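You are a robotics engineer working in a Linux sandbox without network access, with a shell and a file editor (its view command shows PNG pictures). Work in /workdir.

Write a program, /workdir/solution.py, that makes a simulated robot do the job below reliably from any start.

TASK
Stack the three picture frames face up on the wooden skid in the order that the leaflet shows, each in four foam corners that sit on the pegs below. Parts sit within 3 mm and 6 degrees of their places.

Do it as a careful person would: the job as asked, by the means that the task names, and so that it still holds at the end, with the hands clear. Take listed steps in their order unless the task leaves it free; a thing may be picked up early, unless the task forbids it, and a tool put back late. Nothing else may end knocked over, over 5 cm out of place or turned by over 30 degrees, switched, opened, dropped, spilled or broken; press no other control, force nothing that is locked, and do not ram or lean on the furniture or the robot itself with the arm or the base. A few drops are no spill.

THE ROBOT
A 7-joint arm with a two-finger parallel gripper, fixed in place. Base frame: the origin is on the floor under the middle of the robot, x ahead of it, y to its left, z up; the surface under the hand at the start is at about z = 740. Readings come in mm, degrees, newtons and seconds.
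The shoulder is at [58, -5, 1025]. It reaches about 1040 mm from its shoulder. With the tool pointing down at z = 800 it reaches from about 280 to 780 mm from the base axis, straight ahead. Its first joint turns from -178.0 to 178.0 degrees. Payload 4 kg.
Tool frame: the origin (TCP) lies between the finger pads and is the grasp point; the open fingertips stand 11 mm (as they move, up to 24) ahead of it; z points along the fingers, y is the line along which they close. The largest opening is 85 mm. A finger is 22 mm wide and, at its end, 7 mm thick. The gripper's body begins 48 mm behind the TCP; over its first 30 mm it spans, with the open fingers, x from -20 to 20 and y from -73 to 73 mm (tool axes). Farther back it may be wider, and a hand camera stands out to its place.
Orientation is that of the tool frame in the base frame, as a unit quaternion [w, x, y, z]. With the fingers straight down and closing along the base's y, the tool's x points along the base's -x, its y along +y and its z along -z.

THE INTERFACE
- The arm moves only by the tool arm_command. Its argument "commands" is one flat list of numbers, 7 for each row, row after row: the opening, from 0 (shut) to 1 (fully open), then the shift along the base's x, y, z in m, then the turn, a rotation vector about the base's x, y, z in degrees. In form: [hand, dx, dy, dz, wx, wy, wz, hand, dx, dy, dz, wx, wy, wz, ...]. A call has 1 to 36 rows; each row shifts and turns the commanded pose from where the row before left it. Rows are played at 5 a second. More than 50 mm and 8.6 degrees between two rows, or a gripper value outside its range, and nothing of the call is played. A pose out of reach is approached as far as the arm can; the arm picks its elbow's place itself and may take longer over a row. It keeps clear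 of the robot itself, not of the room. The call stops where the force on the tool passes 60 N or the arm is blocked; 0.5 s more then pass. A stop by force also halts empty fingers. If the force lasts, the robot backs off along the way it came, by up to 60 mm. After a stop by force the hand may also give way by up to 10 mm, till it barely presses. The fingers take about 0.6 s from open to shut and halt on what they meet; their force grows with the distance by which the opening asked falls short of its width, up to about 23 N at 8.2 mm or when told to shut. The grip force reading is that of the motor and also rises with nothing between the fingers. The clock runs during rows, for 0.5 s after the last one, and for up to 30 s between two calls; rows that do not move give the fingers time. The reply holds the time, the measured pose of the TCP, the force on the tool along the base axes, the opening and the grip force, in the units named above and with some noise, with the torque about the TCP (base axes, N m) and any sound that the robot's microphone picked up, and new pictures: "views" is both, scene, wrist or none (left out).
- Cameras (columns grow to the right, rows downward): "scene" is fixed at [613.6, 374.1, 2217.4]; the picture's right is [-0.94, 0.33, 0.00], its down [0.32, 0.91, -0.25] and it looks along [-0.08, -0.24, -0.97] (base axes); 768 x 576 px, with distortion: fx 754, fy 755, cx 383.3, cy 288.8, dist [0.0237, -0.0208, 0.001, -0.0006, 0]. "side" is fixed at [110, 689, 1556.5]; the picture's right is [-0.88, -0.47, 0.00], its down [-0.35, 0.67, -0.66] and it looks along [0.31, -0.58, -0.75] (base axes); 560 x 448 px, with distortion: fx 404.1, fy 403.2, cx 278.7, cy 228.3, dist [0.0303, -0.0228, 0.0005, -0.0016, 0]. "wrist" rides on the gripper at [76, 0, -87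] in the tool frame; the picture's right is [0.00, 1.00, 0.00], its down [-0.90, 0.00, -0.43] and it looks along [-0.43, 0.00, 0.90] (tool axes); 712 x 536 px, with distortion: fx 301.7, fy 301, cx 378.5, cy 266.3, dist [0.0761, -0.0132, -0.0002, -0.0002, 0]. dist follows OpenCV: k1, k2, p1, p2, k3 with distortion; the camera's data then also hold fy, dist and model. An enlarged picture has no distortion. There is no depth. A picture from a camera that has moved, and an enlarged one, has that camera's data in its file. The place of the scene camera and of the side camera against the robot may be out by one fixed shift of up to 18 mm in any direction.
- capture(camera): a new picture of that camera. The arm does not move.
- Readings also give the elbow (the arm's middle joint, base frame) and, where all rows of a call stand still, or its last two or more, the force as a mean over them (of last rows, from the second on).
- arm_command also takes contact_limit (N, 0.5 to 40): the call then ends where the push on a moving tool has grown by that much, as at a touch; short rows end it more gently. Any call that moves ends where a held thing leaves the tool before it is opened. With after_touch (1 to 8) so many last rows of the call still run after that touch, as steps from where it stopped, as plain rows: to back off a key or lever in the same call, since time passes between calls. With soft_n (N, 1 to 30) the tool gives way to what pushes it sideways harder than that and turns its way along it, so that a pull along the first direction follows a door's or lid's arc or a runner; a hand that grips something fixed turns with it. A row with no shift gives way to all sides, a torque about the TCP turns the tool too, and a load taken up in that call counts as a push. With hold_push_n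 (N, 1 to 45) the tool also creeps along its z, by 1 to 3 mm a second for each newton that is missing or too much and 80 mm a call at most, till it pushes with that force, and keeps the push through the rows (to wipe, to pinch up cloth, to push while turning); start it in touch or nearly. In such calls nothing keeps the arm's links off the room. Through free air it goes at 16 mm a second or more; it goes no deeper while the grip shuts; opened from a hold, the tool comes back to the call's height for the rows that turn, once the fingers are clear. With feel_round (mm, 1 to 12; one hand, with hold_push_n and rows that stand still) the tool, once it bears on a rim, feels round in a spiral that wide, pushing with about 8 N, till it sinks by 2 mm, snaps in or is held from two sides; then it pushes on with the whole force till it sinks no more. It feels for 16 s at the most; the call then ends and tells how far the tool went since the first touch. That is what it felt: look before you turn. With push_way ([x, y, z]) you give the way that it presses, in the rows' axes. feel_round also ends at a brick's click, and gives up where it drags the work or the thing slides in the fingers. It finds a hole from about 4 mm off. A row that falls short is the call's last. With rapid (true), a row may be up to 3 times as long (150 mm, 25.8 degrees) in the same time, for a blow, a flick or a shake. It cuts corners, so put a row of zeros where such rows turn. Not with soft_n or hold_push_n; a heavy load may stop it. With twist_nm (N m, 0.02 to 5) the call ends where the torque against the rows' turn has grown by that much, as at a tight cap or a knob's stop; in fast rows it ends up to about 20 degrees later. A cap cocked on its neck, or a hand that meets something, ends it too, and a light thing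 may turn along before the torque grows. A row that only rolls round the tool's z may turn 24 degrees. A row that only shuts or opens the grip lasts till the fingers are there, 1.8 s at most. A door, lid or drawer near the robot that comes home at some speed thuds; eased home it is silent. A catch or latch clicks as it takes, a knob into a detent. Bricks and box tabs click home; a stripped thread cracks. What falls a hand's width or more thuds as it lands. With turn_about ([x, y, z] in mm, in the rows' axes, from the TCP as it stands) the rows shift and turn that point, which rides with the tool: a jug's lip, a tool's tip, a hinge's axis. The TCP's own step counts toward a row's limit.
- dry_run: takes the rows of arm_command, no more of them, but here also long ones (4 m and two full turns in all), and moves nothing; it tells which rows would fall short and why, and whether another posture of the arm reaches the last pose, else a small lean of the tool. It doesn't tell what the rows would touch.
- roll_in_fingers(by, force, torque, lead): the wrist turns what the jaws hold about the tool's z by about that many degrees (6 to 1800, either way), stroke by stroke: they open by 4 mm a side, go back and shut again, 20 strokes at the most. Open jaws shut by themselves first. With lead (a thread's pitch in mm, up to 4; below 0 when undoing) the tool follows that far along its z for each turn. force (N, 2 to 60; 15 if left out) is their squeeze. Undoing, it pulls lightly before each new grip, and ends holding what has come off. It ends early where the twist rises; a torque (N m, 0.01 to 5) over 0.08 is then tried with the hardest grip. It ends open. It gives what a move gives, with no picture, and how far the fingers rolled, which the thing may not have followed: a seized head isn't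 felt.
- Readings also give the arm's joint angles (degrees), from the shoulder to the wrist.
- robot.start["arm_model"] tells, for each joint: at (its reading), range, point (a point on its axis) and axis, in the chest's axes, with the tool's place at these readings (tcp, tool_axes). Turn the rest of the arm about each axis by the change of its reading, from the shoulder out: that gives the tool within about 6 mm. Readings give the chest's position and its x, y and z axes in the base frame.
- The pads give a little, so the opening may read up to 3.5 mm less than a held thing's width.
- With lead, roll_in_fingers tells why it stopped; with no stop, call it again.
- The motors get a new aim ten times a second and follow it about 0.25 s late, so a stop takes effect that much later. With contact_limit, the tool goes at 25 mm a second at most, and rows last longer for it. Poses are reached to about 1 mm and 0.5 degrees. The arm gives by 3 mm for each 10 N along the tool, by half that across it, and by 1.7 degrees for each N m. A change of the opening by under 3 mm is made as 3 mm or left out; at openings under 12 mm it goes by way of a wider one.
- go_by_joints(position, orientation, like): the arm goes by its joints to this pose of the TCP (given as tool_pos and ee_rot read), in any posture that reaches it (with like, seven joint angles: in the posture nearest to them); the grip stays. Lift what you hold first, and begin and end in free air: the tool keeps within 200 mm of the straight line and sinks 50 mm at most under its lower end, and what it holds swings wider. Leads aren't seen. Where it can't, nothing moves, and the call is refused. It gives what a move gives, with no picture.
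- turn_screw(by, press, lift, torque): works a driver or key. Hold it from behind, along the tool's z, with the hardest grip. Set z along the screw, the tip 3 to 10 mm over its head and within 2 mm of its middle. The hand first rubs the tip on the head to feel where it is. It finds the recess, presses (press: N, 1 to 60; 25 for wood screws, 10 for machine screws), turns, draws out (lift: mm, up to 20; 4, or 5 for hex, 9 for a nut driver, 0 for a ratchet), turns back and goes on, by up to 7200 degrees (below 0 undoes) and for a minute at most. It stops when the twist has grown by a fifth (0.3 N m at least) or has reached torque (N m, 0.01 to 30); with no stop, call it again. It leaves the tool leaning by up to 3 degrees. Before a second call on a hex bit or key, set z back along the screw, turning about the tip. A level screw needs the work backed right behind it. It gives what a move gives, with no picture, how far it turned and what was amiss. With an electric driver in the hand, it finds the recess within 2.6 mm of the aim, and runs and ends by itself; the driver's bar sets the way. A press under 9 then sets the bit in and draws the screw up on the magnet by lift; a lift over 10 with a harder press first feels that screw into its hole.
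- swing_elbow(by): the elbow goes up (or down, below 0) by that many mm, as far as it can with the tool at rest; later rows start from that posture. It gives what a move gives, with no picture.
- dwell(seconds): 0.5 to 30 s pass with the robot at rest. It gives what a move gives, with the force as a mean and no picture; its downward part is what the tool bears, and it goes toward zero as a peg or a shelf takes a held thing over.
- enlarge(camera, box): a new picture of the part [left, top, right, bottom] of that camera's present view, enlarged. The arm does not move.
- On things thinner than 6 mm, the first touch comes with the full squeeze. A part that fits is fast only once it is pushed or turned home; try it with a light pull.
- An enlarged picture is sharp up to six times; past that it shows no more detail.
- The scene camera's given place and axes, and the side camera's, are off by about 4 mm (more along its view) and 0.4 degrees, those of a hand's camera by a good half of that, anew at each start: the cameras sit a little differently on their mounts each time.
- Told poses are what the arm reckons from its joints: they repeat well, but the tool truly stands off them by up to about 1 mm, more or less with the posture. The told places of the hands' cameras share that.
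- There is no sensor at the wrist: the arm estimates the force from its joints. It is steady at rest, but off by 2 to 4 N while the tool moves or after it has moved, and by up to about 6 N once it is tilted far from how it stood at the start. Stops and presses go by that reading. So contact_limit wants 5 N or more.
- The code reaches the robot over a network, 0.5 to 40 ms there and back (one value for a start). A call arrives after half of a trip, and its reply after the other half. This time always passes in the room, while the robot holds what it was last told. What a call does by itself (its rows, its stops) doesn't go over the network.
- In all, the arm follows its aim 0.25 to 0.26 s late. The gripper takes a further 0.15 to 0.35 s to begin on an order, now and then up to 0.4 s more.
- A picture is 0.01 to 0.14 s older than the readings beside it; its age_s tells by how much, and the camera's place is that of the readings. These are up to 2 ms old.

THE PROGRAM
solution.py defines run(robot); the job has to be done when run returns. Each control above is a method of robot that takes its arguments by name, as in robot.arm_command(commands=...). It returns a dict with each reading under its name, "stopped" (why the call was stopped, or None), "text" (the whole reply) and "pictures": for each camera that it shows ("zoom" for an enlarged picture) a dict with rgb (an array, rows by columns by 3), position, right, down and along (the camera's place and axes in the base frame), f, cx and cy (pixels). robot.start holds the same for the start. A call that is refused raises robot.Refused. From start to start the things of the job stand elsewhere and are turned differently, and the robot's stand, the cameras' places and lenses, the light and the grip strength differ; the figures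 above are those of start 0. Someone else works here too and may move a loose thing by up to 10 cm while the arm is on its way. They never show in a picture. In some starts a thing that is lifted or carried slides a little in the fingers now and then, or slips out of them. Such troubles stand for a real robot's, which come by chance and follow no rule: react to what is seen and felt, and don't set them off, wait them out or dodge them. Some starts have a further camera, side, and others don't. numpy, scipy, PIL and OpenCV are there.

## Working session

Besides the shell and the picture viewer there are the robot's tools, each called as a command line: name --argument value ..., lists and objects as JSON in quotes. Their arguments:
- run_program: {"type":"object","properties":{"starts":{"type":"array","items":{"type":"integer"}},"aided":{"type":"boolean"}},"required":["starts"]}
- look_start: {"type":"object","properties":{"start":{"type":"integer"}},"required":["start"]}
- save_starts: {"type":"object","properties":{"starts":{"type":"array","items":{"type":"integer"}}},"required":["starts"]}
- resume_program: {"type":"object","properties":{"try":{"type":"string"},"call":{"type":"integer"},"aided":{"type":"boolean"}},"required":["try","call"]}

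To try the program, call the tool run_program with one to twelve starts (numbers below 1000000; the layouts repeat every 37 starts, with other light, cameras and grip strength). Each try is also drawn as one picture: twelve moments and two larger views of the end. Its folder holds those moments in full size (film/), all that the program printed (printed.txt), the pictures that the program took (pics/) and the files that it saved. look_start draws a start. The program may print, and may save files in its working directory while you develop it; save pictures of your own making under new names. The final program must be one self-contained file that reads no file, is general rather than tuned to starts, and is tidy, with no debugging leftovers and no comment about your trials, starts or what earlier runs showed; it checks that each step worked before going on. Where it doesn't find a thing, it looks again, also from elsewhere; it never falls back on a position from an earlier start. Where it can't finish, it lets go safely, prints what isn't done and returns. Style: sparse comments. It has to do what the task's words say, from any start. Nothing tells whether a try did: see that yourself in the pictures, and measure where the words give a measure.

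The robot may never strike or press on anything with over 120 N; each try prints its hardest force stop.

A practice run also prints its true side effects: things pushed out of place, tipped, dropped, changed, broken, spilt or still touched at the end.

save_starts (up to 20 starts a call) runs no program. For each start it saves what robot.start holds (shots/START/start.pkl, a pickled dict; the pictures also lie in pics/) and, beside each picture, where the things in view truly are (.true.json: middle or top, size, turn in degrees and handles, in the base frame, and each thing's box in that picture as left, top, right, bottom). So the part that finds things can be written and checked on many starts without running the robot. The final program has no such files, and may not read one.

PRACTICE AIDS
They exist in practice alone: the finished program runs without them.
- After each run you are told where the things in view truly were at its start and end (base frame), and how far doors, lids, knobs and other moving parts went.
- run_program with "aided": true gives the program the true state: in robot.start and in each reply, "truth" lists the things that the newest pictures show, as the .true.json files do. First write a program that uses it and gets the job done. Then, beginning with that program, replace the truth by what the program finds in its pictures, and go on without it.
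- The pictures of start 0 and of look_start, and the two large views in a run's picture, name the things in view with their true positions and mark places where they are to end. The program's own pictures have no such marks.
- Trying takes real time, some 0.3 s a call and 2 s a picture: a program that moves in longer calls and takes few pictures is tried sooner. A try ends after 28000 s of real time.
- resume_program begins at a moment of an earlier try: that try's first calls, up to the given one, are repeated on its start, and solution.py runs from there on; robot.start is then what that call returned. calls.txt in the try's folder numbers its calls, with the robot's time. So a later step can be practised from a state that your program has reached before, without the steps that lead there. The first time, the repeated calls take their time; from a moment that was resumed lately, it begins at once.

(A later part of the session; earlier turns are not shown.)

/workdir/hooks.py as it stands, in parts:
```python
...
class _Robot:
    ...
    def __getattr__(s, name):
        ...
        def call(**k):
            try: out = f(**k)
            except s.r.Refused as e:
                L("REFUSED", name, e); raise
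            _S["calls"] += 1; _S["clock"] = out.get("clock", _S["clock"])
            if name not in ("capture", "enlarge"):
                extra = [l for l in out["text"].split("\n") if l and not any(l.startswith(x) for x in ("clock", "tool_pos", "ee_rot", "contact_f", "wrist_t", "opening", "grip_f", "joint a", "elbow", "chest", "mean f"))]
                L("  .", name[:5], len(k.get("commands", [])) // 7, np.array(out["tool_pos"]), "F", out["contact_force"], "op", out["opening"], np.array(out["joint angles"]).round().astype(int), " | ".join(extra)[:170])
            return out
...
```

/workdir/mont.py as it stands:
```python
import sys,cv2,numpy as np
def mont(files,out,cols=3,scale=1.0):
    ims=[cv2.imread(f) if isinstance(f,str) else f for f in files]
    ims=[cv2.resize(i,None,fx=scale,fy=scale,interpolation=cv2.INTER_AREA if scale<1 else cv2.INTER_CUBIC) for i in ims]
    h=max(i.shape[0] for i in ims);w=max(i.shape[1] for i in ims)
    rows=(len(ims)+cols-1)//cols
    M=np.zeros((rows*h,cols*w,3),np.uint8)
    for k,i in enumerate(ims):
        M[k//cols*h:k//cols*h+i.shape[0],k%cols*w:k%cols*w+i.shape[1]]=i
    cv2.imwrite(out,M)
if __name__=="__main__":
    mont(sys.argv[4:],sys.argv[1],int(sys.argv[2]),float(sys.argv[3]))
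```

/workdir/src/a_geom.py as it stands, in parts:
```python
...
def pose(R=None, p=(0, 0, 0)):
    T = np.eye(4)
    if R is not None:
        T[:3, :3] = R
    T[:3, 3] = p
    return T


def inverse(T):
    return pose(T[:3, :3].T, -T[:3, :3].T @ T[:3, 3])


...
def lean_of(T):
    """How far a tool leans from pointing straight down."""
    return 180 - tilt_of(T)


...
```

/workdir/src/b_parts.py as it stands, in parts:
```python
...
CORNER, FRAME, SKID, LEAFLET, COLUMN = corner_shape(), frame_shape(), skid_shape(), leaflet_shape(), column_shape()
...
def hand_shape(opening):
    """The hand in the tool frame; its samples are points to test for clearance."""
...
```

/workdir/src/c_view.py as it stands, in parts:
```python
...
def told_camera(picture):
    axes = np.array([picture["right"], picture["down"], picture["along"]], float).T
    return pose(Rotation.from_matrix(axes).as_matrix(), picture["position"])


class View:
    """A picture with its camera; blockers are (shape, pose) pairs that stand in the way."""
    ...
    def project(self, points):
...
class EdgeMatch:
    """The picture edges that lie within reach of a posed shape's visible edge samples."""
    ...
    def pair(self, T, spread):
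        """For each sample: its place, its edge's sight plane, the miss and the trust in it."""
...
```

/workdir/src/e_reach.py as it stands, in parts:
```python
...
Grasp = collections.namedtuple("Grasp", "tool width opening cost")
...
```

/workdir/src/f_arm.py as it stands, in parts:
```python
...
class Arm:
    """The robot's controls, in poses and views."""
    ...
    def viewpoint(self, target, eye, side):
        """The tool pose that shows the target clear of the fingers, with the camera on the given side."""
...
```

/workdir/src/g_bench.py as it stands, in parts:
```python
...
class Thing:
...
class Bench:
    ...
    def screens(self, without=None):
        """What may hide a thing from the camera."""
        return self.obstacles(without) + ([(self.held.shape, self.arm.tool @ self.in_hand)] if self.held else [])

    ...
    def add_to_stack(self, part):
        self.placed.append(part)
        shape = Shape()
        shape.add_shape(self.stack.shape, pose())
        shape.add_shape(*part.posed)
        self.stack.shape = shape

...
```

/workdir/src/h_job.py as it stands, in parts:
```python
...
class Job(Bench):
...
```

```bash
cd /workdir; ls runs/005_start0 | wc -l; du -sh runs/005_start0; df -h . | tail -1; head -150 runs/005_start0/log.txt | cut -c1-230
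```

```text
139
72M	runs/005_start0
/dev/vda        252G  1.8G   80G   3% /
[  1    1.3     1]   . arm_c 4 [ 425.  -258.2 1070.3] F [-0.7, 1.1, 0.6] op 85.1 [ -20   19   22   80   -7   83 -138] joints allow a turn about the tool's z of: [40.0, -360.0]
[  2   14.2     1]   . go_by 0 [ 418.5 -326.1 1051.9] F [-1.2, 0.5, -0.8] op 85.1 [-50  26  -2  73  -9  84 104] 
[  2   14.2     1] > survey
[  3   15.7     1]   . arm_c 5 [ 337.  -396.1 1051.9] F [-0.5, 0.9, 1.0] op 85.1 [-60  26   2  73 -11  84 106] joints allow a turn about the tool's z of: [320.0, -80.0]
[  3   15.7     1] > scan
[  4   15.7     2]    fit find_corners v 1 sup 0.68 share 0.73 [ 491.3 -493.8  741.8] yaw 101.9 tilt 1.7 d [ 0.1 -0.9 -1.2 -0.3 -1.7  1.9]
[  4   15.7     2]    fit find_corners v 1 sup 0.73 share 0.57 [ 357.3 -260.7  744.9] yaw -9.0 tilt 0.9 d [0.1 0.2 1.9 0.3 0.8 1. ]
[  4   15.7     2]    fit find_corners v 1 sup 0.53 share 0.57 [ 316.5 -377.9  746.1] yaw -99.9 tilt 2.2 d [-0.7  1.   3.1 -0.7  2.1  0.1]
[  4   15.7     2]    fit find_corners v 1 sup 0.66 share 0.71 [ 366.5 -155.9  744. ] yaw -41.4 tilt 0.5 d [-0.7 -1.   1.   0.5 -0.2 -1.4]
[  4   15.7     3]    fit find_corners v 1 sup 0.72 share 0.51 [ 509.4 -246.5  743.3] yaw -92.9 tilt 0.5 d [ 0.2 -1.6  0.3  0.2 -0.4 -2.9]
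[  4   15.7     3]    fit find_corners v 1 sup 0.71 share 0.64 [ 430.  -244.1  743.2] yaw -90.5 tilt 2.7 d [ 0.8 -1.2  0.2  0.1 -2.7 -0.5]
[  4   15.7     3]   missing {'skid': 1, 'black': 1, 'red': 1, 'gold': 1, 'corner': 6}
[  5   20.1     3]   . arm_c 8 [ 152.  -475.2 1051.8] F [-0.1, 1.2, -1.0] op 85.1 [-77  26  13  73 -15  85 109] joints allow a turn about the tool's z of: [320.0, -70.0]
[  5   20.1     3] > scan
[  6   20.1     5]   missing {'skid': 1, 'black': 1, 'red': 1, 'gold': 1, 'corner': 6}
[  7   26.2     5]   . arm_c 15 [ 475.3 -249.2 1052.1] F [-1.7, 1.9, 2.1] op 85.1 [-40  26  -5  73  -8  83 103] joints allow a turn about the tool's z of: [320.0, -80.0]
[  7   26.2     5] > scan
[  8   26.2     7]    fit find_corners v 3 sup 0.68 share 0.71 [ 683.6 -425.   741.1] yaw -30.9 tilt 0.6 d [-0.1 -1.6 -1.9 -0.6 -0.3 -0.9]
[  8   26.2     7]    fit find_corners v 3 sup 0.62 share 0.63 [ 596.8 -294.1  744.6] yaw -13.5 tilt 1.5 d [ 1.1 -0.7  1.6 -1.1 -1.  -3.5]
[  8   26.2     7]    fit find_corners v 3 sup 0.63 share 0.69 [323.5 -59.7 740.8] yaw 119.2 tilt 0.5 d [-0.2 -0.3 -2.2  0.3  0.5 -0.8]
[  8   26.2     7]    fit find_corners v 3 sup 0.52 share 0.52 [ 475.5 -165.3  743.1] yaw -79.3 tilt 2.2 d [-0.2  0.1  0.1  2.  -0.9  0.7]
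[  8   26.2     8]   missing {'skid': 1, 'black': 1, 'red': 1, 'gold': 1, 'corner': 2}
[  9   30.6     8]   . arm_c 8 [ 539.8  -58.8 1052. ] F [-1.4, 1.8, 1.2] op 85.1 [-22  26 -14  73  -4  83  99] joints allow a turn about the tool's z of: [320.0, -120.0]
[  9   30.6     8] > scan
[ 10   30.6     8]    fit wide_search v 4 sup 0.77 share 0.96 [468.6  16.2 766.8] yaw 87.7 tilt 0.1 d [ 0.   0.8 -0.2  0.1  0.1  0.7]
[ 11   30.6     8]    fit find_skid v 5 sup 0.86 share 0.96 [469.2  15.5 767.2] yaw 87.7 tilt 0.2 d [ 0.6 -0.6  0.5  0.1 -0.  -0. ]
[ 11   30.6    10]    fit find_corners v 4 sup 0.62 share 0.71 [331.5  90.8 743. ] yaw 53.3 tilt 1.0 d [-1.1  0.4 -0.  -0.6  0.8  3.3]
[ 11   30.6    10]    fit find_corners v 4 sup 0.66 share 0.58 [616.7  36.  742.6] yaw -174.3 tilt 2.9 d [ 2.1 -0.4 -0.4  0.2 -2.9  5.7]
[ 11   30.6    10]   missing {'black': 1, 'red': 1, 'gold': 1}
[ 12   35.4    10]   . arm_c 8 [ 522.9  141.  1051.7] F [0.1, 0.1, -0.7] op 85.1 [ -3  28 -23  72   0  83  97] joints allow a turn about the tool's z of: [320.0, -120.0]
[ 13   36.9    10]   . go_by 0 [ 522.9  141.2 1052.1] F [2.5, 1.9, -0.4] op 85.1 [  9  26  -2  73  -9  83 104] 
[ 13   36.9    10] > scan
[ 14   36.9    11]    fit wide_search v 6 sup 0.76 share 0.85 [381.9 246.4 746.9] yaw 2.7 tilt 0.4 d [ 0.2  1.3  0.9  0.2 -0.4 -0.3]
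[ 14   36.9    11]    fit wide_search v 6 sup 0.59 share 0.87 [381.8 246.  745.6] yaw -178.1 tilt 1.8 d [-2.9  3.9 -0.4  1.6  0.8  4.9]
[ 14   36.9    12]   missing {'red': 1, 'gold': 1}
[ 15   41.0    12]   . arm_c 8 [ 424.9  317.7 1051.4] F [-0.4, 0.1, 1.5] op 85.1 [ 28  26 -12  73  -4  83 100] joints allow a turn about the tool's z of: [320.0, -120.0]
[ 15   41.0    12] > scan
[ 16   41.0    13]    fit wide_search v 7 sup 0.73 share 0.88 [382.2 245.8 746.5] yaw 2.8 tilt 0.4 d [ 1.1 -0.2  0.5  0.4  0.  -0.2]
[ 16   41.0    13]    fit wide_search v 7 sup 0.72 share 0.79 [567.2 389.5 747.4] yaw 18.5 tilt 0.3 d [ 0.1 -0.5  1.4  0.   0.3  0.5]
[ 16   41.0    13]    fit wide_search v 7 sup 0.74 share 0.84 [381.1 433.9 744.2] yaw 86.3 tilt 0.6 d [ 0.  -1.1 -1.8  0.5 -0.2 -0.7]
[ 16   41.0    13]    fit wide_search v 7 sup 0.72 share 0.88 [382.2 246.  746.7] yaw -177.2 tilt 0.5 d [-1.9 -0.   0.7 -0.5 -0.   5.8]
[ 16   41.0    15]   missing {}
[ 16   41.0    15]   missing {}
[ 16   41.0    15] > read_leaflet
[ 17   46.9    15]   . arm_c 15 [ 506.7  -43.2 1145.4] F [-0.4, 0.0, -1.0] op 85.1 [-14  -8  11 116 -46  40 149] joints allow a turn about the tool's z of: [330.0, -30.0]
[ 18   46.9    15]    fit read_leaflet v 8 sup 0.85 share 0.75 [693.3  59.5 741.5] yaw 2.9 tilt 0.1 d [-0.2 -3.   1.5  0.1 -0.1  0.7]
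[ 19   46.9    15] < read_leaflet [black, red, gold]
[ 19   46.9    15] > calibrate
[ 20   49.4    15]   . arm_c 9 [471.7 -43.6 998.8] F [0.9, 1.7, 1.8] op 85.1 [ -7  18   8  94 -13  71 112] joints allow a turn about the tool's z of: [340.0, -70.0]
[ 22   53.2    15]   . arm_c 16 [410.3  13.3 999.5] F [-0.2, 2.2, -0.9] op 85.1 [ 15   2  13 115  -1  53   1] joints allow a turn about the tool's z of: [170.0, -170.0]
[ 24   57.1    15]   . arm_c 17 [466.4  74.6 999.3] F [-1.5, 1.0, 0.6] op 85.1 [  34   19   23   94    3   70 -102] joints allow a turn about the tool's z of: [140.0, -340.0]
[ 25   58.8    15]   . go_by 0 [466.2  74.7 999.4] F [0.0, 0.5, 1.4] op 85.1 [  19   18    1   94   10   70 -109] 
[ 26   58.8    15]    mount [0.15, -0.22, 0.75, 0.02, 0.01, -0.0] [468.8  15.8 767. ] yaw 87.8 tilt 0.0 0.8
[ 26   58.8    15] < calibrate True
[ 26   58.8    15] > fill corner [[-71.8 -51.8   0. ] yaw 0.0 tilt 0.0]
[ 26   58.8    15] > choose corner [[-71.8 -51.8   0. ] yaw 0.0 tilt 0.0]
[ 26   58.8    15] < choose [<corner [616.7  36.  742.6] yaw -174.3 tilt 2.9>, <plan w48.0 o64.0 c0.0 lean 3 roll 2 slot [-71.8 -51.8   0. ]>]
[ 27   60.8    15]   . arm_c 4 [466.2  74.7 999.3] F [0.2, 0.5, 1.3] op 64.1 [  19   18    1   94   10   70 -109] joints allow a turn about the tool's z of: [70.0, -340.0]
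[ 28   64.7    15]   . arm_c 17 [625.8  36.8 840.7] F [0.1, 1.1, 0.3] op 64.1 [ -8  46 -22  79  19  55 -12] joints allow a turn about the tool's z of: [220.0, -210.0]
[ 29   66.4    15]   . go_by 0 [625.3  36.6 840.9] F [-0.2, 2.8, 0.2] op 64.4 [ 4 44  0 80  0 53  2] 
[ 29   66.4    15] > scan
[ 30   66.4    16]   missing {}
[ 31   66.4    16]    best locate v 14 sup 0.79 share 0.60 [615.3  35.8 739.6] yaw -174.1 tilt 0.3
[ 31   66.4    16] > take <corner [615.3  35.8 739.6] yaw -174.1 tilt 0.3> <plan w48.0 o64.0 c0.0 lean 0 roll 2 slot [-71.8 -51.8   0. ]>
[ 32   68.3    16]   . arm_c 2 [630.1  37.6 837.3] F [-1.4, 2.2, 2.6] op 64.1 [ 4 47  0 76  0 58  2] joints allow a turn about the tool's z of: [210.0, -210.0]
[ 33   71.8    16]   . arm_c 15 [628.2  38.2 767.2] F [-0.7, 2.0, 2.2] op 64.1 [ 4 52  0 78  0 50  2] joints allow a turn about the tool's z of: [210.0, -210.0]
[ 34   73.7    16]   . arm_c 4 [628.1  38.2 767.4] F [-1.1, 1.9, 1.8] op 46.8 [ 4 52  0 78  0 50  2] joints allow a turn about the tool's z of: [210.0, -210.0]
[ 35   75.2    16]   . arm_c 5 [628.6  37.8 827.3] F [-1.3, 1.7, -1.4] op 46.8 [ 4 47  0 76  0 57  2] joints allow a turn about the tool's z of: [210.0, -210.0]
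[ 35   75.2    16] > put [-71.8 -51.8   0. ] yaw 0.0 tilt 0.0
[ 36   79.0    16]   . arm_c 16 [519.  -27.  850.7] F [-0.2, 1.9, 0.3] op 46.8 [ 14  35  26 101 -20  49 -70] joints allow a turn about the tool's z of: [140.0, -320.0]
[ 37   80.8    16]   . go_by 0 [519.2 -27.4 851. ] F [-1.4, 1.5, 0.7] op 46.8 [ -3  33   2 100  -2  47 -87] 
[ 39   80.8    16]    fit measure_held v 16 sup 0.73 share 0.50 [520.8 -13.4 822.2] yaw 88.1 tilt 0.9 d [ 1.1 -0.1 -0.6 -0.2 -0.9  0.2]
[ 39   80.8    16]    fit measure_stack v 15 sup 0.75 share 0.62 [469.2  15.3 767.5] yaw 87.7 tilt 0.0 d [ 0.4 -0.5  0.5 -0.  -0.  -0.1]
[ 39   80.8    16]    fit find_seat v 16 sup 0.77 share 0.46 [469.1  15.2 767.5] yaw 87.7 tilt 0.1 d [-0.2 -0.1  0.1  0.1 -0.1 -0. ]
[ 39   80.8    16] > press_home [518.  -58.6 767.5] yaw 87.7 tilt 0.1
[ 40   82.8    16]   . arm_c 7 [516.5 -72.1 807.8] F [-0.6, 0.7, 1.7] op 46.8 [ -8  38   2 101  -2  41 -81] joints allow a turn about the tool's z of: [150.0, -310.0]
[ 41   83.7    16]   . arm_c 2 [516.2 -71.8 808.8] F [0.0, 1.4, 2.3] op 46.8 [ -8  38   2 101  -2  42 -82] joints allow a turn about the tool's z of: [150.0, -310.0]
[ 42   84.6    16]   . arm_c 2 [516.7 -73.2 807.7] F [-0.2, 1.3, 3.0] op 46.8 [ -8  38   2 100  -2  42 -81] joints allow a turn about the tool's z of: [150.0, -310.0]
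[ 43   85.5    16]   . arm_c 2 [517.2 -72.3 808.9] F [0.1, 1.2, 3.4] op 46.8 [ -8  38   2 101  -2  41 -81] joints allow a turn about the tool's z of: [150.0, -310.0]
[ 44   85.5    16]    fit measure_held v 17 sup 0.72 share 0.48 [518.5 -58.4 780. ] yaw 87.7 tilt 0.9 d [-0.3 -0.2 -0.2  0.2 -0.1 -0. ]
[ 45   87.2    16]   . arm_c 7 [517.3 -72.6 801.5] F [0.6, 1.5, 2.7] op 46.8 [ -8  39   2 101  -3  40 -81] joints allow a turn about the tool's z of: [150.0, -310.0] | stopped in row 6: the force on the tool changed by as much as 
[ 45   87.2    16] < press_home False
[ 46   88.5    16]   . arm_c 4 [517.1 -72.5 849.4] F [0.1, 0.6, -0.6] op 46.8 [ -8  34   3  99  -3  48 -81] joints allow a turn about the tool's z of: [150.0, -310.0]
[ 47   89.6    16]   . arm_c 3 [519.  -27.3 850.5] F [-0.4, 3.4, 0.2] op 46.8 [ -1  34   3  99  -2  48 -87] joints allow a turn about the tool's z of: [140.0, -320.0]
[ 49   89.6    16]    fit measure_held v 19 sup 0.70 share 0.50 [520.1 -13.3 821.7] yaw 87.7 tilt 0.4 d [ 0.3  0.4  0.3 -0.2  0.2 -0. ]
[ 49   89.6    16]    fit measure_stack v 18 sup 0.75 share 0.61 [469.1  15.4 767.7] yaw 87.8 tilt 0.1 d [-0.2  0.1  0.2 -0.  -0.   0. ]
[ 49   89.6    16]    fit find_seat v 19 sup 0.77 share 0.48 [468.9  15.4 767.8] yaw 87.8 tilt 0.1 d [-0.1 -0.1  0.1  0.1 -0.  -0. ]
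[ 49   89.6    16] > press_home [517.9 -58.4 767.8] yaw 87.8 tilt 0.1
[ 50   91.6    16]   . arm_c 7 [517.  -72.4 808.5] F [0.3, 2.6, 2.2] op 46.8 [ -7  38   4 101  -3  42 -81] joints allow a turn about the tool's z of: [150.0, -310.0]
[ 51   92.5    16]   . arm_c 2 [516.9 -72.6 808.6] F [-0.4, 2.2, 1.9] op 46.8 [ -7  38   3 101  -4  42 -80] joints allow a turn about the tool's z of: [150.0, -310.0]
[ 52   92.5    16]    fit measure_held v 20 sup 0.71 share 0.50 [518.2 -58.5 779.8] yaw 87.7 tilt 0.1 d [-0.1 -0.2 -0.2 -0.2  0.2  0.1]
[ 53   94.2    16]   . arm_c 7 [516.8 -72.7 801.6] F [-0.2, 3.6, 0.3] op 46.8 [ -7  39   3 101  -4  41 -80] joints allow a turn about the tool's z of: [150.0, -310.0] | stopped in row 6: the force on the tool changed by as much as
[ 53   94.2    16] < press_home False
[ 54   95.5    16]   . arm_c 4 [516.6 -72.  850.7] F [0.2, 2.6, 0.9] op 46.8 [ -7  34   4  99  -4  48 -80] joints allow a turn about the tool's z of: [150.0, -310.0]
[ 55   96.7    16]   . arm_c 3 [518.8 -27.8 850.5] F [0.6, 1.2, -0.4] op 46.8 [ -1  34   4 100  -4  48 -85] joints allow a turn about the tool's z of: [140.0, -320.0]
[ 57   96.7    17]    fit measure_held v 22 sup 0.71 share 0.50 [520.  -13.5 821.7] yaw 88.2 tilt 0.0 d [ 0.   0.2  0.1  0.  -0.   0. ]
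[ 57   96.7    17]    fit measure_stack v 21 sup 0.75 share 0.61 [469.3  15.6 767.5] yaw 87.7 tilt 0.1 d [ 0.2  0.2 -0.2 -0.  -0.  -0.1]
[ 57   96.7    17]    fit find_seat v 22 sup 0.77 share 0.46 [469.1  15.4 767.6] yaw 87.7 tilt 0.1 d [-0.2 -0.1  0.1  0.1 -0.1  0. ]
[ 57   96.7    17] > press_home [518.  -58.4 767.7] yaw 87.7 tilt 0.1
[ 58   98.7    17]   . arm_c 7 [516.5 -73.1 808.5] F [-1.3, 1.4, 1.7] op 46.8 [ -6  38   4 101  -4  42 -79] joints allow a turn about the tool's z of: [150.0, -310.0]
[ 59   99.6    17]   . arm_c 2 [516.9 -72.3 808.5] F [-1.0, 0.6, 1.5] op 46.8 [ -6  38   5 101  -5  42 -80] joints allow a turn about the tool's z of: [150.0, -310.0]
[ 60   99.6    17]    fit measure_held v 23 sup 0.71 share 0.50 [518.3 -57.9 779.9] yaw 87.4 tilt 0.3 d [ 0.   0.2  0.2  0.3 -0.2  0.1]
[ 61  101.3    17]   . arm_c 7 [516.3 -72.1 800.7] F [0.1, 2.6, -0.2] op 46.8 [ -7  39   4 102  -5  40 -79] joints allow a turn about the tool's z of: [150.0, -310.0] | stopped in row 6: the force on the tool changed by as much as
[ 61  101.3    17] < press_home False
[ 62  102.6    17]   . arm_c 4 [517.1 -72.3 851.4] F [0.9, 1.5, -0.6] op 46.8 [ -6  34   5  99  -5  48 -79] joints allow a turn about the tool's z of: [150.0, -310.0]
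[ 63  103.8    17]   . arm_c 3 [518.9 -27.5 850. ] F [0.1, -0.8, 0.2] op 46.8 [  0  34   6 100  -4  48 -86] joints allow a turn about the tool's z of: [140.0, -320.0]
[ 65  103.8    17]    fit measure_held v 25 sup 0.70 share 0.45 [520.  -13.3 821.5] yaw 87.0 tilt 2.1 d [-0.3  0.   0.2  2.3 -0.4 -0.7]
[ 65  103.8    17]    fit measure_stack v 24 sup 0.76 share 0.61 [468.6  15.5 767.3] yaw 87.6 tilt 0.1 d [-0.7 -0.1 -0.2 -0.  -0.  -0.1]
[ 65  103.8    17]    fit find_seat v 25 sup 0.78 share 0.45 [468.5  15.4 767.4] yaw 87.6 tilt 0.1 d [-0.1 -0.1  0.1  0.1 -0.1  0. ]
[ 65  103.8    17] > press_home [517.3 -58.4 767.5] yaw 87.6 tilt 0.1
[ 66  105.8    17]   . arm_c 7 [516.4 -72.  808.3] F [0.9, 1.3, 1.5] op 46.8 [ -3  38   7 101  -3  42 -82] joints allow a turn about the tool's z of: [150.0, -310.0]
[ 67  105.8    17]    fit measure_held v 26 sup 0.70 share 0.50 [517.5 -58.9 779.5] yaw 87.8 tilt 0.6 d [ 0.5 -0.   0.2 -0.4  0.2  0.5]
[ 68  106.7    17]   . arm_c 2 [515.4 -71.7 808.4] F [0.8, 1.8, 0.3] op 46.8 [ -3  38   7 102  -4  41 -81] joints allow a turn about the tool's z of: [150.0, -320.0]
[ 69  107.6    17]   . arm_c 2 [516.8 -70.9 808.1] F [1.4, 1.7, 0.0] op 46.8 [ -3  38   7 101  -4  41 -81] joints allow a turn about the tool's z of: [150.0, -320.0]
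[ 70  108.5    17]   . arm_c 2 [515.4 -71.8 808.2] F [0.7, 2.2, 0.4] op 46.8 [ -4  38   7 101  -4  42 -81] joints allow a turn about the tool's z of: [150.0, -320.0]
[ 71  110.0    17]   . arm_c 6 [515.4 -72.5 801.4] F [1.3, 0.9, 0.8] op 46.8 [ -4  39   7 101  -4  41 -81] joints allow a turn about the tool's z of: [140.0, -320.0] | stopped in row 5: the force on the tool changed by as much as 
[ 71  110.0    17] < press_home False
[ 72  111.3    17]   . arm_c 4 [515.6 -71.9 850.5] F [-0.4, 1.4, 0.3] op 46.8 [ -3  34   8  99  -4  48 -81] joints allow a turn about the tool's z of: [150.0, -310.0]
[ 73  112.4    17]   . arm_c 3 [517.1 -26.7 849.2] F [-1.7, 0.5, -1.0] op 46.8 [  3  34   8 100  -3  47 -87] joints allow a turn about the tool's z of: [140.0, -320.0]
[ 75  112.4    17]    fit measure_held v 28 sup 0.71 share 0.50 [518.5 -13.6 820.3] yaw 87.5 tilt 0.4 d [ 0.  -0.1 -0.1  0.8  0.2 -0.2]
[ 75  112.4    17]    fit measure_stack v 27 sup 0.77 share 0.61 [469.   15.5 767.3] yaw 87.6 tilt 0.1 d [ 0.4  0.   0.  -0.   0.  -0. ]
[ 75  112.4    17]    fit find_seat v 28 sup 0.80 share 0.48 [468.9  15.4 767.5] yaw 87.6 tilt 0.1 d [-0.1 -0.1  0.2  0.  -0.1  0. ]
[ 75  112.4    17] > press_home [517.7 -58.5 767.7] yaw 87.6 tilt 0.1
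[ 76  114.4    17]   . arm_c 7 [517.3 -71.8 809.1] F [-2.3, 1.5, -1.2] op 46.8 [ -2  38   8 101  -4  42 -81] joints allow a turn about the tool's z of: [150.0, -320.0]
[ 77  115.3    17]   . arm_c 2 [515.7 -71.6 808.6] F [-1.2, 1.2, 0.3] op 46.8 [ -2  38   8 102  -4  41 -81] joints allow a turn about the tool's z of: [150.0, -320.0]
[ 78  116.2    17]   . arm_c 2 [515.8 -71.4 808.6] F [-1.2, 1.2, 0.4] op 46.8 [ -2  38   8 102  -4  41 -81] joints allow a turn about the tool's z of: [150.0, -320.0]
[ 79  116.2    17]    fit measure_held v 29 sup 0.70 share 0.50 [517.1 -58.5 779.8] yaw 88.2 tilt 0.6 d [-0.2  0.1  0.1 -0.5 -0.2  0.4]
[ 80  118.0    17]   . arm_c 6 [516.5 -70.9 794.4] F [-0.6, 1.5, 0.9] op 46.8 [ -2  40   8 102  -4  39 -81] joints allow a turn about the tool's z of: [140.0, -320.0]
[ 80  118.0    17] < press_home True
[ 80  118.0    17] > let_go
[ 81  119.7    17]   . arm_c 4 [516.3 -70.9 793.4] F [-0.4, 0.8, -1.3] op 64.4 [ -2  40   8 102  -4  39 -81] joints allow a turn about the tool's z of: [140.0, -320.0]
[ 82  121.2    17]   . arm_c 5 [517.4 -69.  847.6] F [-0.5, 1.2, 0.5] op 64.4 [ -1  34   9 100  -4  47 -81] joints allow a turn about the tool's z of: [150.0, -310.0]
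[ 82  121.2    17] < let_go <corner [517.9 -57.9 765.7] yaw 87.9 tilt 0.5>
[ 83  122.3    17]   . arm_c 3 [517.4 -26.9 850.7] F [0.7, 2.3, 0.6] op 64.4 [  3  34   8 100  -3  48 -87] joints allow a turn about the tool's z of: [140.0, -320.0]
[ 84  122.3    17]    fit put v 30 sup 0.73 share 0.45 [517.3 -59.6 767. ] yaw 87.2 tilt 0.2 d [-0.3 -1.1 -0.6 -0.   0.3 -0.4]
[ 84  122.3    17] > fill corner [[ 71.8 -51.8   0. ] yaw 90.0 tilt 0.0]
[ 84  122.3    17] > choose corner [[ 71.8 -51.8   0. ] yaw 90.0 tilt 0.0]
[ 84  122.3    17] < choose [<corner [331.5  90.8 743. ] yaw 53.3 tilt 1.0>, <plan w48.0 o64.0 c0.0 lean 1 roll -53 slot [ 71.8 -51.8   0. ]>]
[ 85  125.0    17]   . arm_c 10 [344.2  83.4 840.7] F [-1.1, 1.7, 0.6] op 64.4 [ 10  20  -8 130   6  31 -60] joints allow a turn about the tool's z of: [210.0, -310.0]
[ 85  125.0    17] > scan
[ 86  125.0    18]   missing {}
[ 87  125.0    18]    best locate v 32 sup 0.82 share 0.60 [330.2  91.4 739.5] yaw 53.2 tilt 0.1
[ 87  125.0    18] > take <corner [330.2  91.4 739.5] yaw 53.2 tilt 0.1> <plan w48.0 o64.0 c0.0 lean 0 roll -53 slot [ 71.8 -51.8   0. ]>
[ 88  126.9    18]   . arm_c 2 [341.   83.3 837.7] F [-0.2, 1.3, 0.9] op 64.4 [  9  20  -9 131   5  30 -59] joints allow a turn about the tool's z of: [200.0, -310.0]
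[ 89  130.4    18]   . arm_c 15 [341.1  82.6 767.1] F [-0.2, 1.0, 0.5] op 64.4 [ 13  32  -4 135   8  14 -61] joints allow a turn about the tool's z of: [200.0, -310.0]
[ 90  132.6    18]   . arm_c 4 [341.1  82.6 767.4] F [-0.1, 1.1, 0.8] op 46.8 [ 13  32  -4 135   8  14 -61] joints allow a turn about the tool's z of: [200.0, -310.0]
[ 91  134.1    18]   . arm_c 5 [341.7  83.1 827.4] F [-2.9, -0.2, 0.4] op 46.8 [  9  22  -9 132   7  27 -60] joints allow a turn about the tool's z of: [200.0, -310.0]
[ 91  134.1    18] > put [ 71.8 -51.8   0. ] yaw 90.0 tilt 0.0
[ 92  138.4    18]   . arm_c 19 [522.8  54.2 848.9] F [-0.8, 2.1, 0.4] op 46.8 [-20  42 -43  98  34  54  51] joints allow a turn about the tool's z of: [310.0, -150.0]
[ 93  141.0    18]   . go_by 0 [523.1  54.2 848.8] F [-1.1, 0.5, 1.5] op 46.8 [ 6 34 -1 99  1 47 80] 
```

View /workdir/runs/005_start0/film.png

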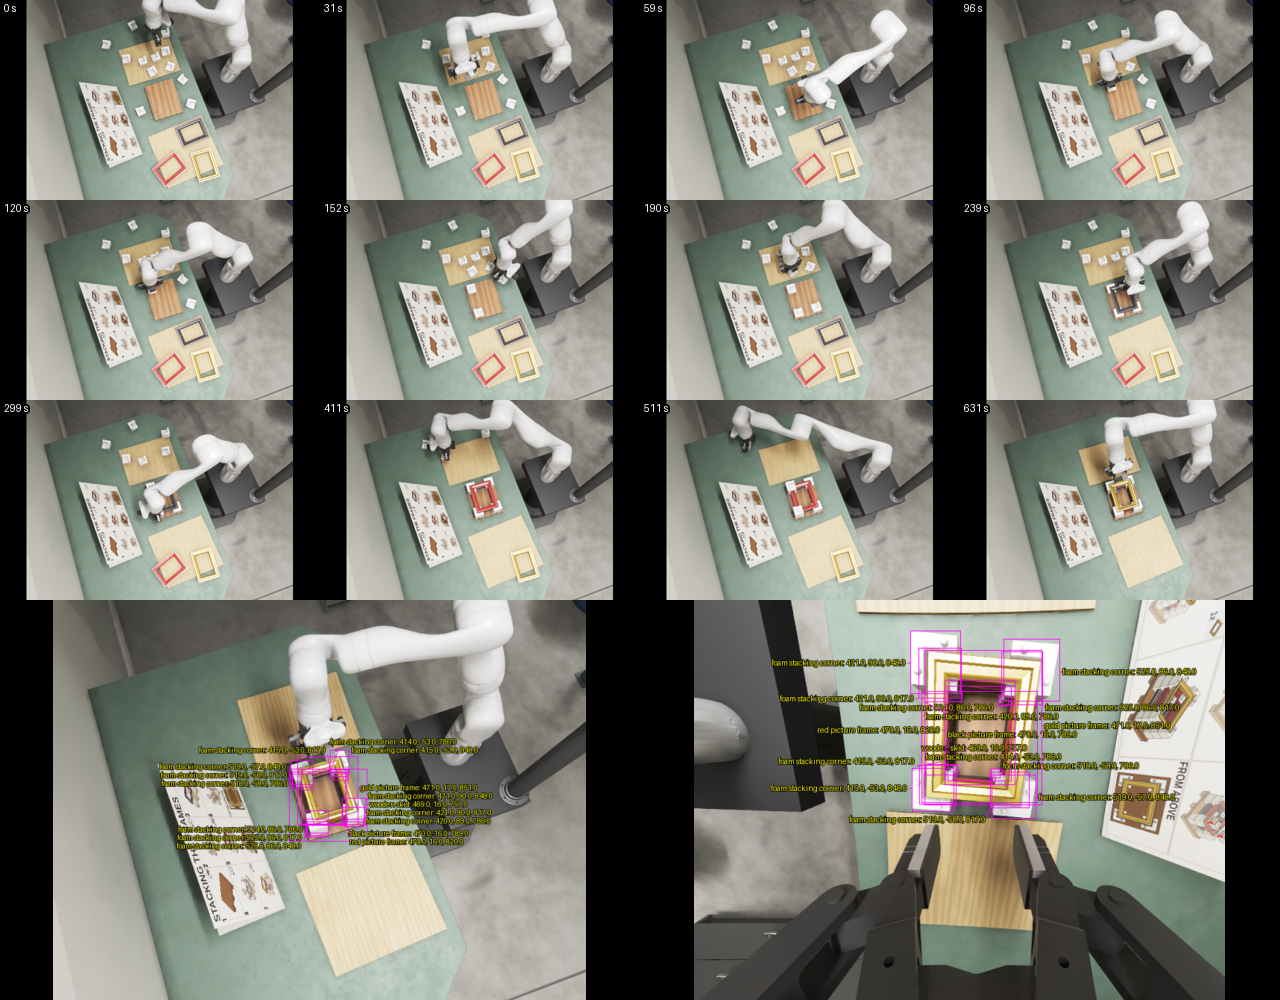

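```bash
cd /workdir; cat > dev.py <<'EOF'
import pickle,glob,sys,json,time
for f in sorted(glob.glob('/workdir/src/*.py')): exec(compile(open(f).read(),f,'exec'))
from mont import mont
np.set_printoptions(suppress=True,precision=2,linewidth=200)
def truth(s):
    T={}
    for f in glob.glob(f'/workdir/shots/{s}/pics/*.true.json'):
        for t in json.load(open(f))['things']: T[(t['name'],tuple(t['centre']))]=t
    return list(T.values())
def load(f,op=85):
    p=pickle.load(open(f,'rb')); return View(p,told_camera(p),[(hand_shape(op),pose(p['R'],p['tool_pos']))])
def shape_of(n): return CORNER if n=='corner' else FRAME
def lv(run,n):
    d=pickle.load(open(f'/workdir/runs/{run}/v{n:03d}.pkl','rb')); p=d['pic']; p['rgb']=cv2.imdecode(p['png'],1)
    v=View(p,d['camera'],[(hand_shape(round(d['opening'])),d['tool'])]); v.d=d; v.tool=d['tool']; v.st=d['state']; v.n=n; return v
def bench(v):
    class A: pass
    a=A(); a.tool=v.tool; a.opening=v.d['opening']; a.mount=v.d['mount']; a.look=lambda: v; a.zoom=lambda p: v
    a.viewpoint=lambda *x: Arm.viewpoint(a,*x)
    b=Job(a); st=v.st
    b.loose=[Thing(shape_of(n),T,n) for n,T in st['loose']]
    if st['stack'] is not None: b.stack=Thing(SKID,st['stack'],'skid')
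    if st['leaflet'] is not None: b.leaflet=Thing(LEAFLET,st['leaflet'],'leaflet')
    for n,T in st['placed']: b.add_to_stack(Thing(shape_of(n),T,n))
    if st['held']: b.held=Thing(shape_of(st['held']),None,st['held']); b.in_hand=st['in_hand']; b.grasp=Grasp(inverse(b.in_hand),st['width'],st['width']+16,0)
    return b
def dots(im,view,P,col,sc=1,r=1.5):
    for (u,v) in view.project(P): cv2.circle(im,(int(((u+.5)*sc-.5)*16),int(((v+.5)*sc-.5)*16)),int(r*16),col,-1,cv2.LINE_AA,4)
def draw(view,shape,T,others=(),sc=1,im=None,r=1.2):
    if im is None: im=cv2.resize(view.rgb[:,:,::-1],None,fx=sc,fy=sc,interpolation=cv2.INTER_CUBIC)
    m=EdgeMatch(view,shape,T,1.5,others); P,_,_,tr=m.pair(T,.5)
    dots(im,view,P[tr>.3],(255,0,0),sc,r); dots(im,view,P[tr<=.3],(0,0,255),sc,r)
    return im
def show(run,ns,out='/workdir/v/a.png',cols=3,scale=.8,over=True):
    ims=[]
    for n in ns:
        v=lv(run,n); b=bench(v); im=v.rgb[:,:,::-1].copy()
        if over:
            for t in [*b.loose,b.stack]:
                if t: draw(v,t.shape,t.T,b.screens(t),im=im)
            if b.held: draw(v,b.held.shape,v.tool@b.in_hand,im=im)
        cv2.putText(im,f'{n} call {v.d["call"]}',(5,20),0,.7,(255,0,255),2); ims.append(im)
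    mont(ims,out,cols,scale)
if __name__=='__main__':
    a=sys.argv[1:]; over='-r' not in a; a=[x for x in a if x!='-r']
    show(a[0],[int(x) for x in a[1:]],over=over,cols=3 if len(a)-1 not in (2,4) else 2)
EOF
grep -E "< press_home|TROUBLE|fit put|> fill|set_down|REFUSED" runs/005_start0/log.txt | cut -c1-170; tail -3 runs/005_start0/calls.txt | cut -c1-200; python3 dev.py 005_start0 15 16 17 30
```

```text
[ 26   58.8    15] > fill corner [[-71.8 -51.8   0. ] yaw 0.0 tilt 0.0]
[ 45   87.2    16] < press_home False
[ 53   94.2    16] < press_home False
[ 61  101.3    17] < press_home False
[ 71  110.0    17] < press_home False
[ 80  118.0    17] < press_home True
[ 84  122.3    17]    fit put v 30 sup 0.73 share 0.45 [517.3 -59.6 767. ] yaw 87.2 tilt 0.2 d [-0.3 -1.1 -0.6 -0.   0.3 -0.4]
[ 84  122.3    17] > fill corner [[ 71.8 -51.8   0. ] yaw 90.0 tilt 0.0]
[ 98  145.0    18] < press_home True
[102  149.7    18]    fit put v 36 sup 0.79 share 0.49 [523.5  84.8 766.9] yaw 177.6 tilt 0.0 d [ 0.2  0.3 -0.  -0.1  0.1  0.2]
[102  149.7    18] > fill corner [[71.8 51.8  0. ] yaw 180.0 tilt 0.0]
[117  175.5    19] < press_home True
[121  179.8    20]    fit put v 42 sup 0.78 share 0.45 [420.   88.4 767.1] yaw -91.8 tilt 0.2 d [-0.4 -0.4  0.2 -0.1  0.1  0.8]
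[121  179.8    20] > fill corner [[-71.8  51.8   0. ] yaw -90.0 tilt 0.0]
[136  199.8    21] < press_home True
[140  204.4    21]    fit put v 48 sup 0.74 share 0.46 [413.7 -55.3 767. ] yaw -2.5 tilt 0.3 d [-0.3 -0.2  0.1 -0.1  0.1 -0. ]
[140  204.4    21] > fill black [[ 0.  0. 14.] yaw 0.0 tilt 0.0, [ 0.  0. 14.] yaw 180.0 tilt 0.0]
[155  232.8    24] < press_home True
[159  236.9    24]    fit put v 53 sup 0.76 share 0.76 [469.2  14.7 781.4] yaw 87.8 tilt 0.1 d [ 0.6  0.5  0.4  0.  -0.1  0.4]
[159  236.9    24] > fill corner [[-71.8 -51.8  31. ] yaw 0.0 tilt 0.0]
[178  267.3    25] < press_home True
[182  271.6    25]    fit put v 59 sup 0.81 share 0.45 [518.1 -58.7 797.9] yaw 88.1 tilt 0.2 d [ 0.5  1.2  0.1  0.2 -0.2  0.6]
[182  271.6    25] > fill corner [[ 71.8 -51.8  31. ] yaw 90.0 tilt 0.0]
[199  296.5    27] < press_home True
[203  301.2    27]    fit put v 65 sup 0.73 share 0.51 [524.7  84.7 797.8] yaw 177.4 tilt 0.3 d [ 1.   0.5 -0.3 -0.  -0.2 -0.2]
[203  301.2    27] > fill corner [[71.8 51.8 31. ] yaw 180.0 tilt 0.0]
[217  324.2    29] < press_home True
[221  328.5    29]    fit put v 71 sup 0.84 share 0.45 [421.   88.8 797.7] yaw -90.9 tilt 0.3 d [ 0.9  0.3 -0.9 -0.2 -0.3  1.2]
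[221  328.5    29] > fill corner [[-71.8  51.8  31. ] yaw -90.0 tilt 0.0]
[237  356.5    32] < press_home True
[241  360.8    32]    fit put v 78 sup 0.80 share 0.45 [414.4 -54.3 798. ] yaw -3.2 tilt 0.2 d [ 0.6  0.6 -0.9  0.2 -0.1 -0.8]
[241  360.8    32] > fill red [[ 0.  0. 45.] yaw 0.0 tilt 0.0, [ 0.  0. 45.] yaw 180.0 tilt 0.0]
[255  390.3    35] < press_home True
[259  394.4    35]    fit put v 83 sup 0.79 share 0.75 [470.2  14.6 812.5] yaw 87.3 tilt 0.0 d [ 0.9 -0.2 -0.3 -0.2 -0.3 -0.2]
[259  394.4    35] > fill corner [[-71.8 -51.8  62. ] yaw 0.0 tilt 0.0]
[275  420.7    37] < press_home True
[279  425.0    37]    fit put v 89 sup 0.80 share 0.45 [518.9 -58.  828.7] yaw 87.2 tilt 0.2 d [ 0.8  1.   0.2  0.1 -0.5 -0.7]
[279  425.0    37] > fill corner [[ 71.8 -51.8  62. ] yaw 90.0 tilt 0.0]
[297  463.6    41] < press_home False
[305  470.8    41] < press_home False
[316  480.4    42] < press_home False
[323  486.5    42] < press_home False
[333  495.9    42] < press_home True
[337  500.2    42]    fit put v 108 sup 0.68 share 0.54 [525.6  85.1 828.6] yaw 177.2 tilt 0.3 d [ 0.4  0.4  0.3  0.1 -0.4 -0.1]
[337  500.2    42] > fill corner [[71.8 51.8 62. ] yaw 180.0 tilt 0.0]
[344  514.4    44] ! TROUBLE in put there is no clear way
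[344  514.4    44] > set_down
[366  548.0    46] < press_home True
[370  552.3    47]    fit put v 118 sup 0.76 share 0.45 [420.9  87.3 828.8] yaw -91.3 tilt 0.2 d [-0.1 -1.3 -1.1  0.4 -0.6 -0.2]
[370  552.3    47] > fill corner [[-71.8  51.8  62. ] yaw -90.0 tilt 0.0]
[386  585.4    48] < press_home False
[393  591.9    49] < press_home True
[397  596.2    49]    fit put v 127 sup 0.80 share 0.45 [415.3 -52.9 828.8] yaw -2.6 tilt 0.2 d [-0.   0.6 -1.5  0.6 -0.5  0.2]
[397  596.2    49] > fill gold [[ 0.  0. 76.] yaw 0.0 tilt 0.0, [ 0.  0. 76.] yaw 180.0 tilt 0.0]
[410  625.1    52] < press_home True
[414  629.2    52]    fit put v 132 sup 0.80 share 0.76 [471.3  16.  843.8] yaw 87.6 tilt 0.1 d [ 1.5  0.6  0.4  0.3 -0.4  0.2]
413 629.2 s arm_command
414 629.2 s enlarge
415 631.0 s arm_command
```

View /workdir/v/a.png

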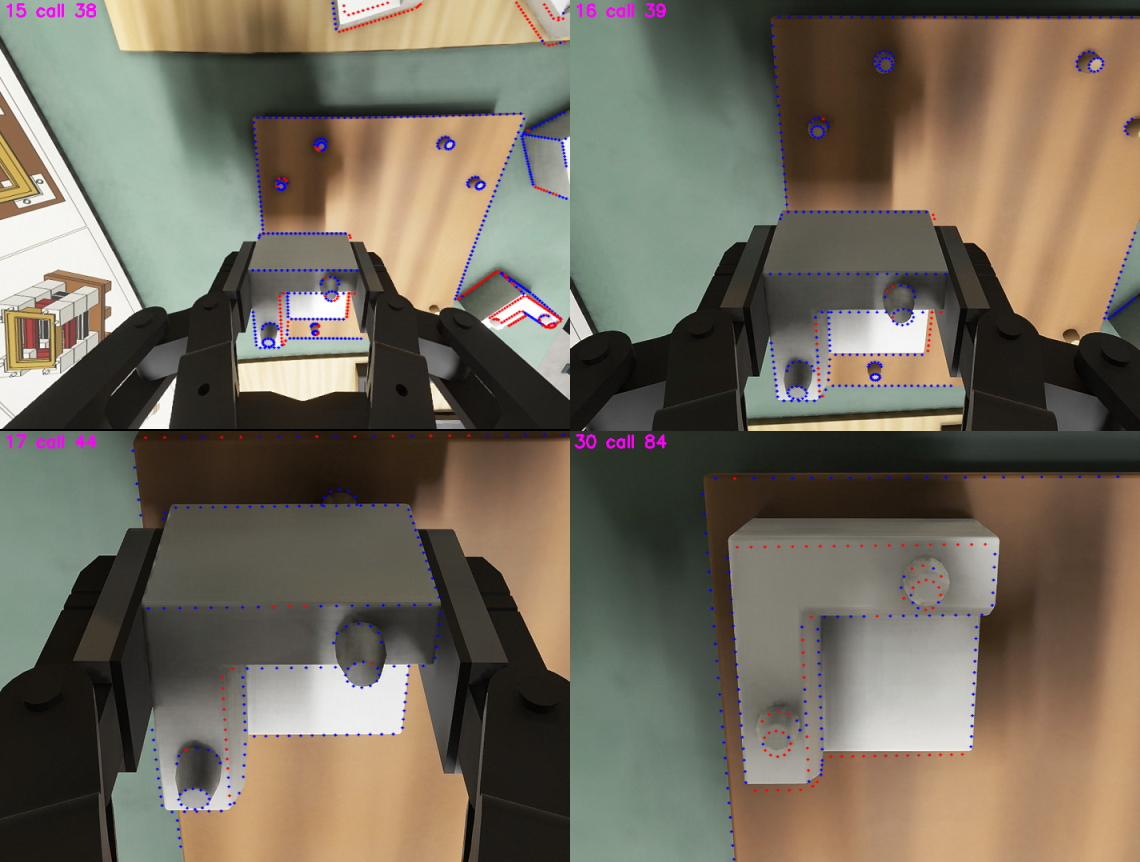

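```bash
cd /workdir; cat > ins.py <<'EOF'
from dev import *
import re
def nums(s): return np.array([float(x) for x in re.findall(r'-?\d+\.?\d*',s)])
for run in sys.argv[1:]:
    lines=open(f'runs/{run}/log.txt').read().split('\n')
    for i,l in enumerate(lines):
        if '> press_home' in l: seat=nums(l.split('press_home')[1])[:3]
        if 'fit measure_held' in l: n=int(l.split(' v ')[1].split()[0]); held=nums(l[l.index('[',10):])[:3]
        if '< press_home' in l:
            v=lv(run,n); 
            if v.st['held']!='corner': continue
            R=v.tool[:3,:3]; ih=v.st['in_hand']; end=nums([x for x in lines[:i] if ' . ' in x][-1].split('[')[2])[:3]
            at=held+end-v.tool[:3,3]
            s=f"v{n} in-hand {ih[:3,3].round(1)} lean {lean_of(v.tool):.0f} {l.split()[-1]:5s} at-seat(tool axes) {((at-seat)@R).round(1)}"
            if 'True' in l:
                m=[x for x in lines[i:] if 'fit put' in x][0]; fin=nums(m[m.index('[',10):])[:3]; s+=f" final-seat {((fin-seat)@R).round(1)} at-final {((at-fin)@R).round(1)}"
            print(s)
EOF
python3 ins.py 005_start0
```

```text
v17 in-hand [-13.9  -1.1  28.9] lean 1 False at-seat(tool axes) [ 0.  -0.6 -5.1]
v20 in-hand [-14.1  -1.1  28.8] lean 1 False at-seat(tool axes) [ 0.1 -0.2 -5. ]
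v23 in-hand [-14.1  -1.   28.9] lean 1 False at-seat(tool axes) [-0.7  0.4 -4.4]
v26 in-hand [-14.3  -0.7  28.5] lean 3 False at-seat(tool axes) [ 1.2  0.9 -5. ]
v29 in-hand [-14.2  -1.2  28.3] lean 3 True  at-seat(tool axes) [-0.6 -0.1  2.1] final-seat [1.1 0.3 0.8] at-final [-1.7 -0.5  1.3]
v35 in-hand [-15.5   0.   27.6] lean 1 True  at-seat(tool axes) [-0.7  0.4  0. ] final-seat [0.3 0.2 0.1] at-final [-1.   0.2 -0.1]
v41 in-hand [13.9 -0.7 30. ] lean 1 True  at-seat(tool axes) [-1.1  0.3  0.1] final-seat [ 0.4  0.4 -0.2] at-final [-1.5 -0.   0.3]
v47 in-hand [-14.8  -0.4  28.5] lean 1 True  at-seat(tool axes) [-0.3  0.   0.5] final-seat [ 0.2  0.3 -0.1] at-final [-0.5 -0.3  0.6]
v58 in-hand [11.8 -0.3 28.3] lean 1 True  at-seat(tool axes) [-0.3  0.8  1. ] final-seat [ 1.2  0.5 -0.1] at-final [-1.5  0.4  1.1]
v64 in-hand [-13.9   0.8  27.7] lean 1 True  at-seat(tool axes) [ 0.2 -0.7  1. ] final-seat [ 1.  -0.5  0.3] at-final [-0.8 -0.2  0.7]
v70 in-hand [14.9  0.8 28.7] lean 0 True  at-seat(tool axes) [ 0.5 -0.2  1.3] final-seat [ 0.9 -0.3  1. ] at-final [-0.4  0.1  0.3]
v77 in-hand [12.7  0.2 29.1] lean 1 True  at-seat(tool axes) [-0.   0.1  1.7] final-seat [0.7 0.6 0.9] at-final [-0.7 -0.5  0.8]
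v88 in-hand [10.9  1.3 28.1] lean 2 True  at-seat(tool axes) [-0.1  1.3 -0. ] final-seat [ 1.   0.8 -0.2] at-final [-1.2  0.6  0.2]
v95 in-hand [-10.2   0.6  31.2] lean 10 False at-seat(tool axes) [-0.5 -0.4 -6. ]
v98 in-hand [-10.3   0.5  30.7] lean 10 False at-seat(tool axes) [-0.5  0.1 -6.3]
v101 in-hand [-10.4   0.6  30.6] lean 9 False at-seat(tool axes) [-0.   0.2 -5.6]
v104 in-hand [-10.2   0.3  30.2] lean 8 False at-seat(tool axes) [-0.3  0.3 -6. ]
v107 in-hand [-10.6   0.6  30.2] lean 8 True  at-seat(tool axes) [-0.4  0.   0.4] final-seat [ 0.3 -0.4 -0.3] at-final [-0.7  0.4  0.6]
v117 in-hand [13.  -0.8 28.8] lean 1 True  at-seat(tool axes) [-0.5 -0.5  2.1] final-seat [1.3 0.1 1.1] at-final [-1.8 -0.6  1. ]
v123 in-hand [13.8 -0.2 28.6] lean 1 False at-seat(tool axes) [ 0.6  1.  -3.7]
v126 in-hand [13.7 -0.2 28.7] lean 2 True  at-seat(tool axes) [-0.4 -0.4  2.1] final-seat [ 0.6 -0.1  1.5] at-final [-1.  -0.4  0.6]
```

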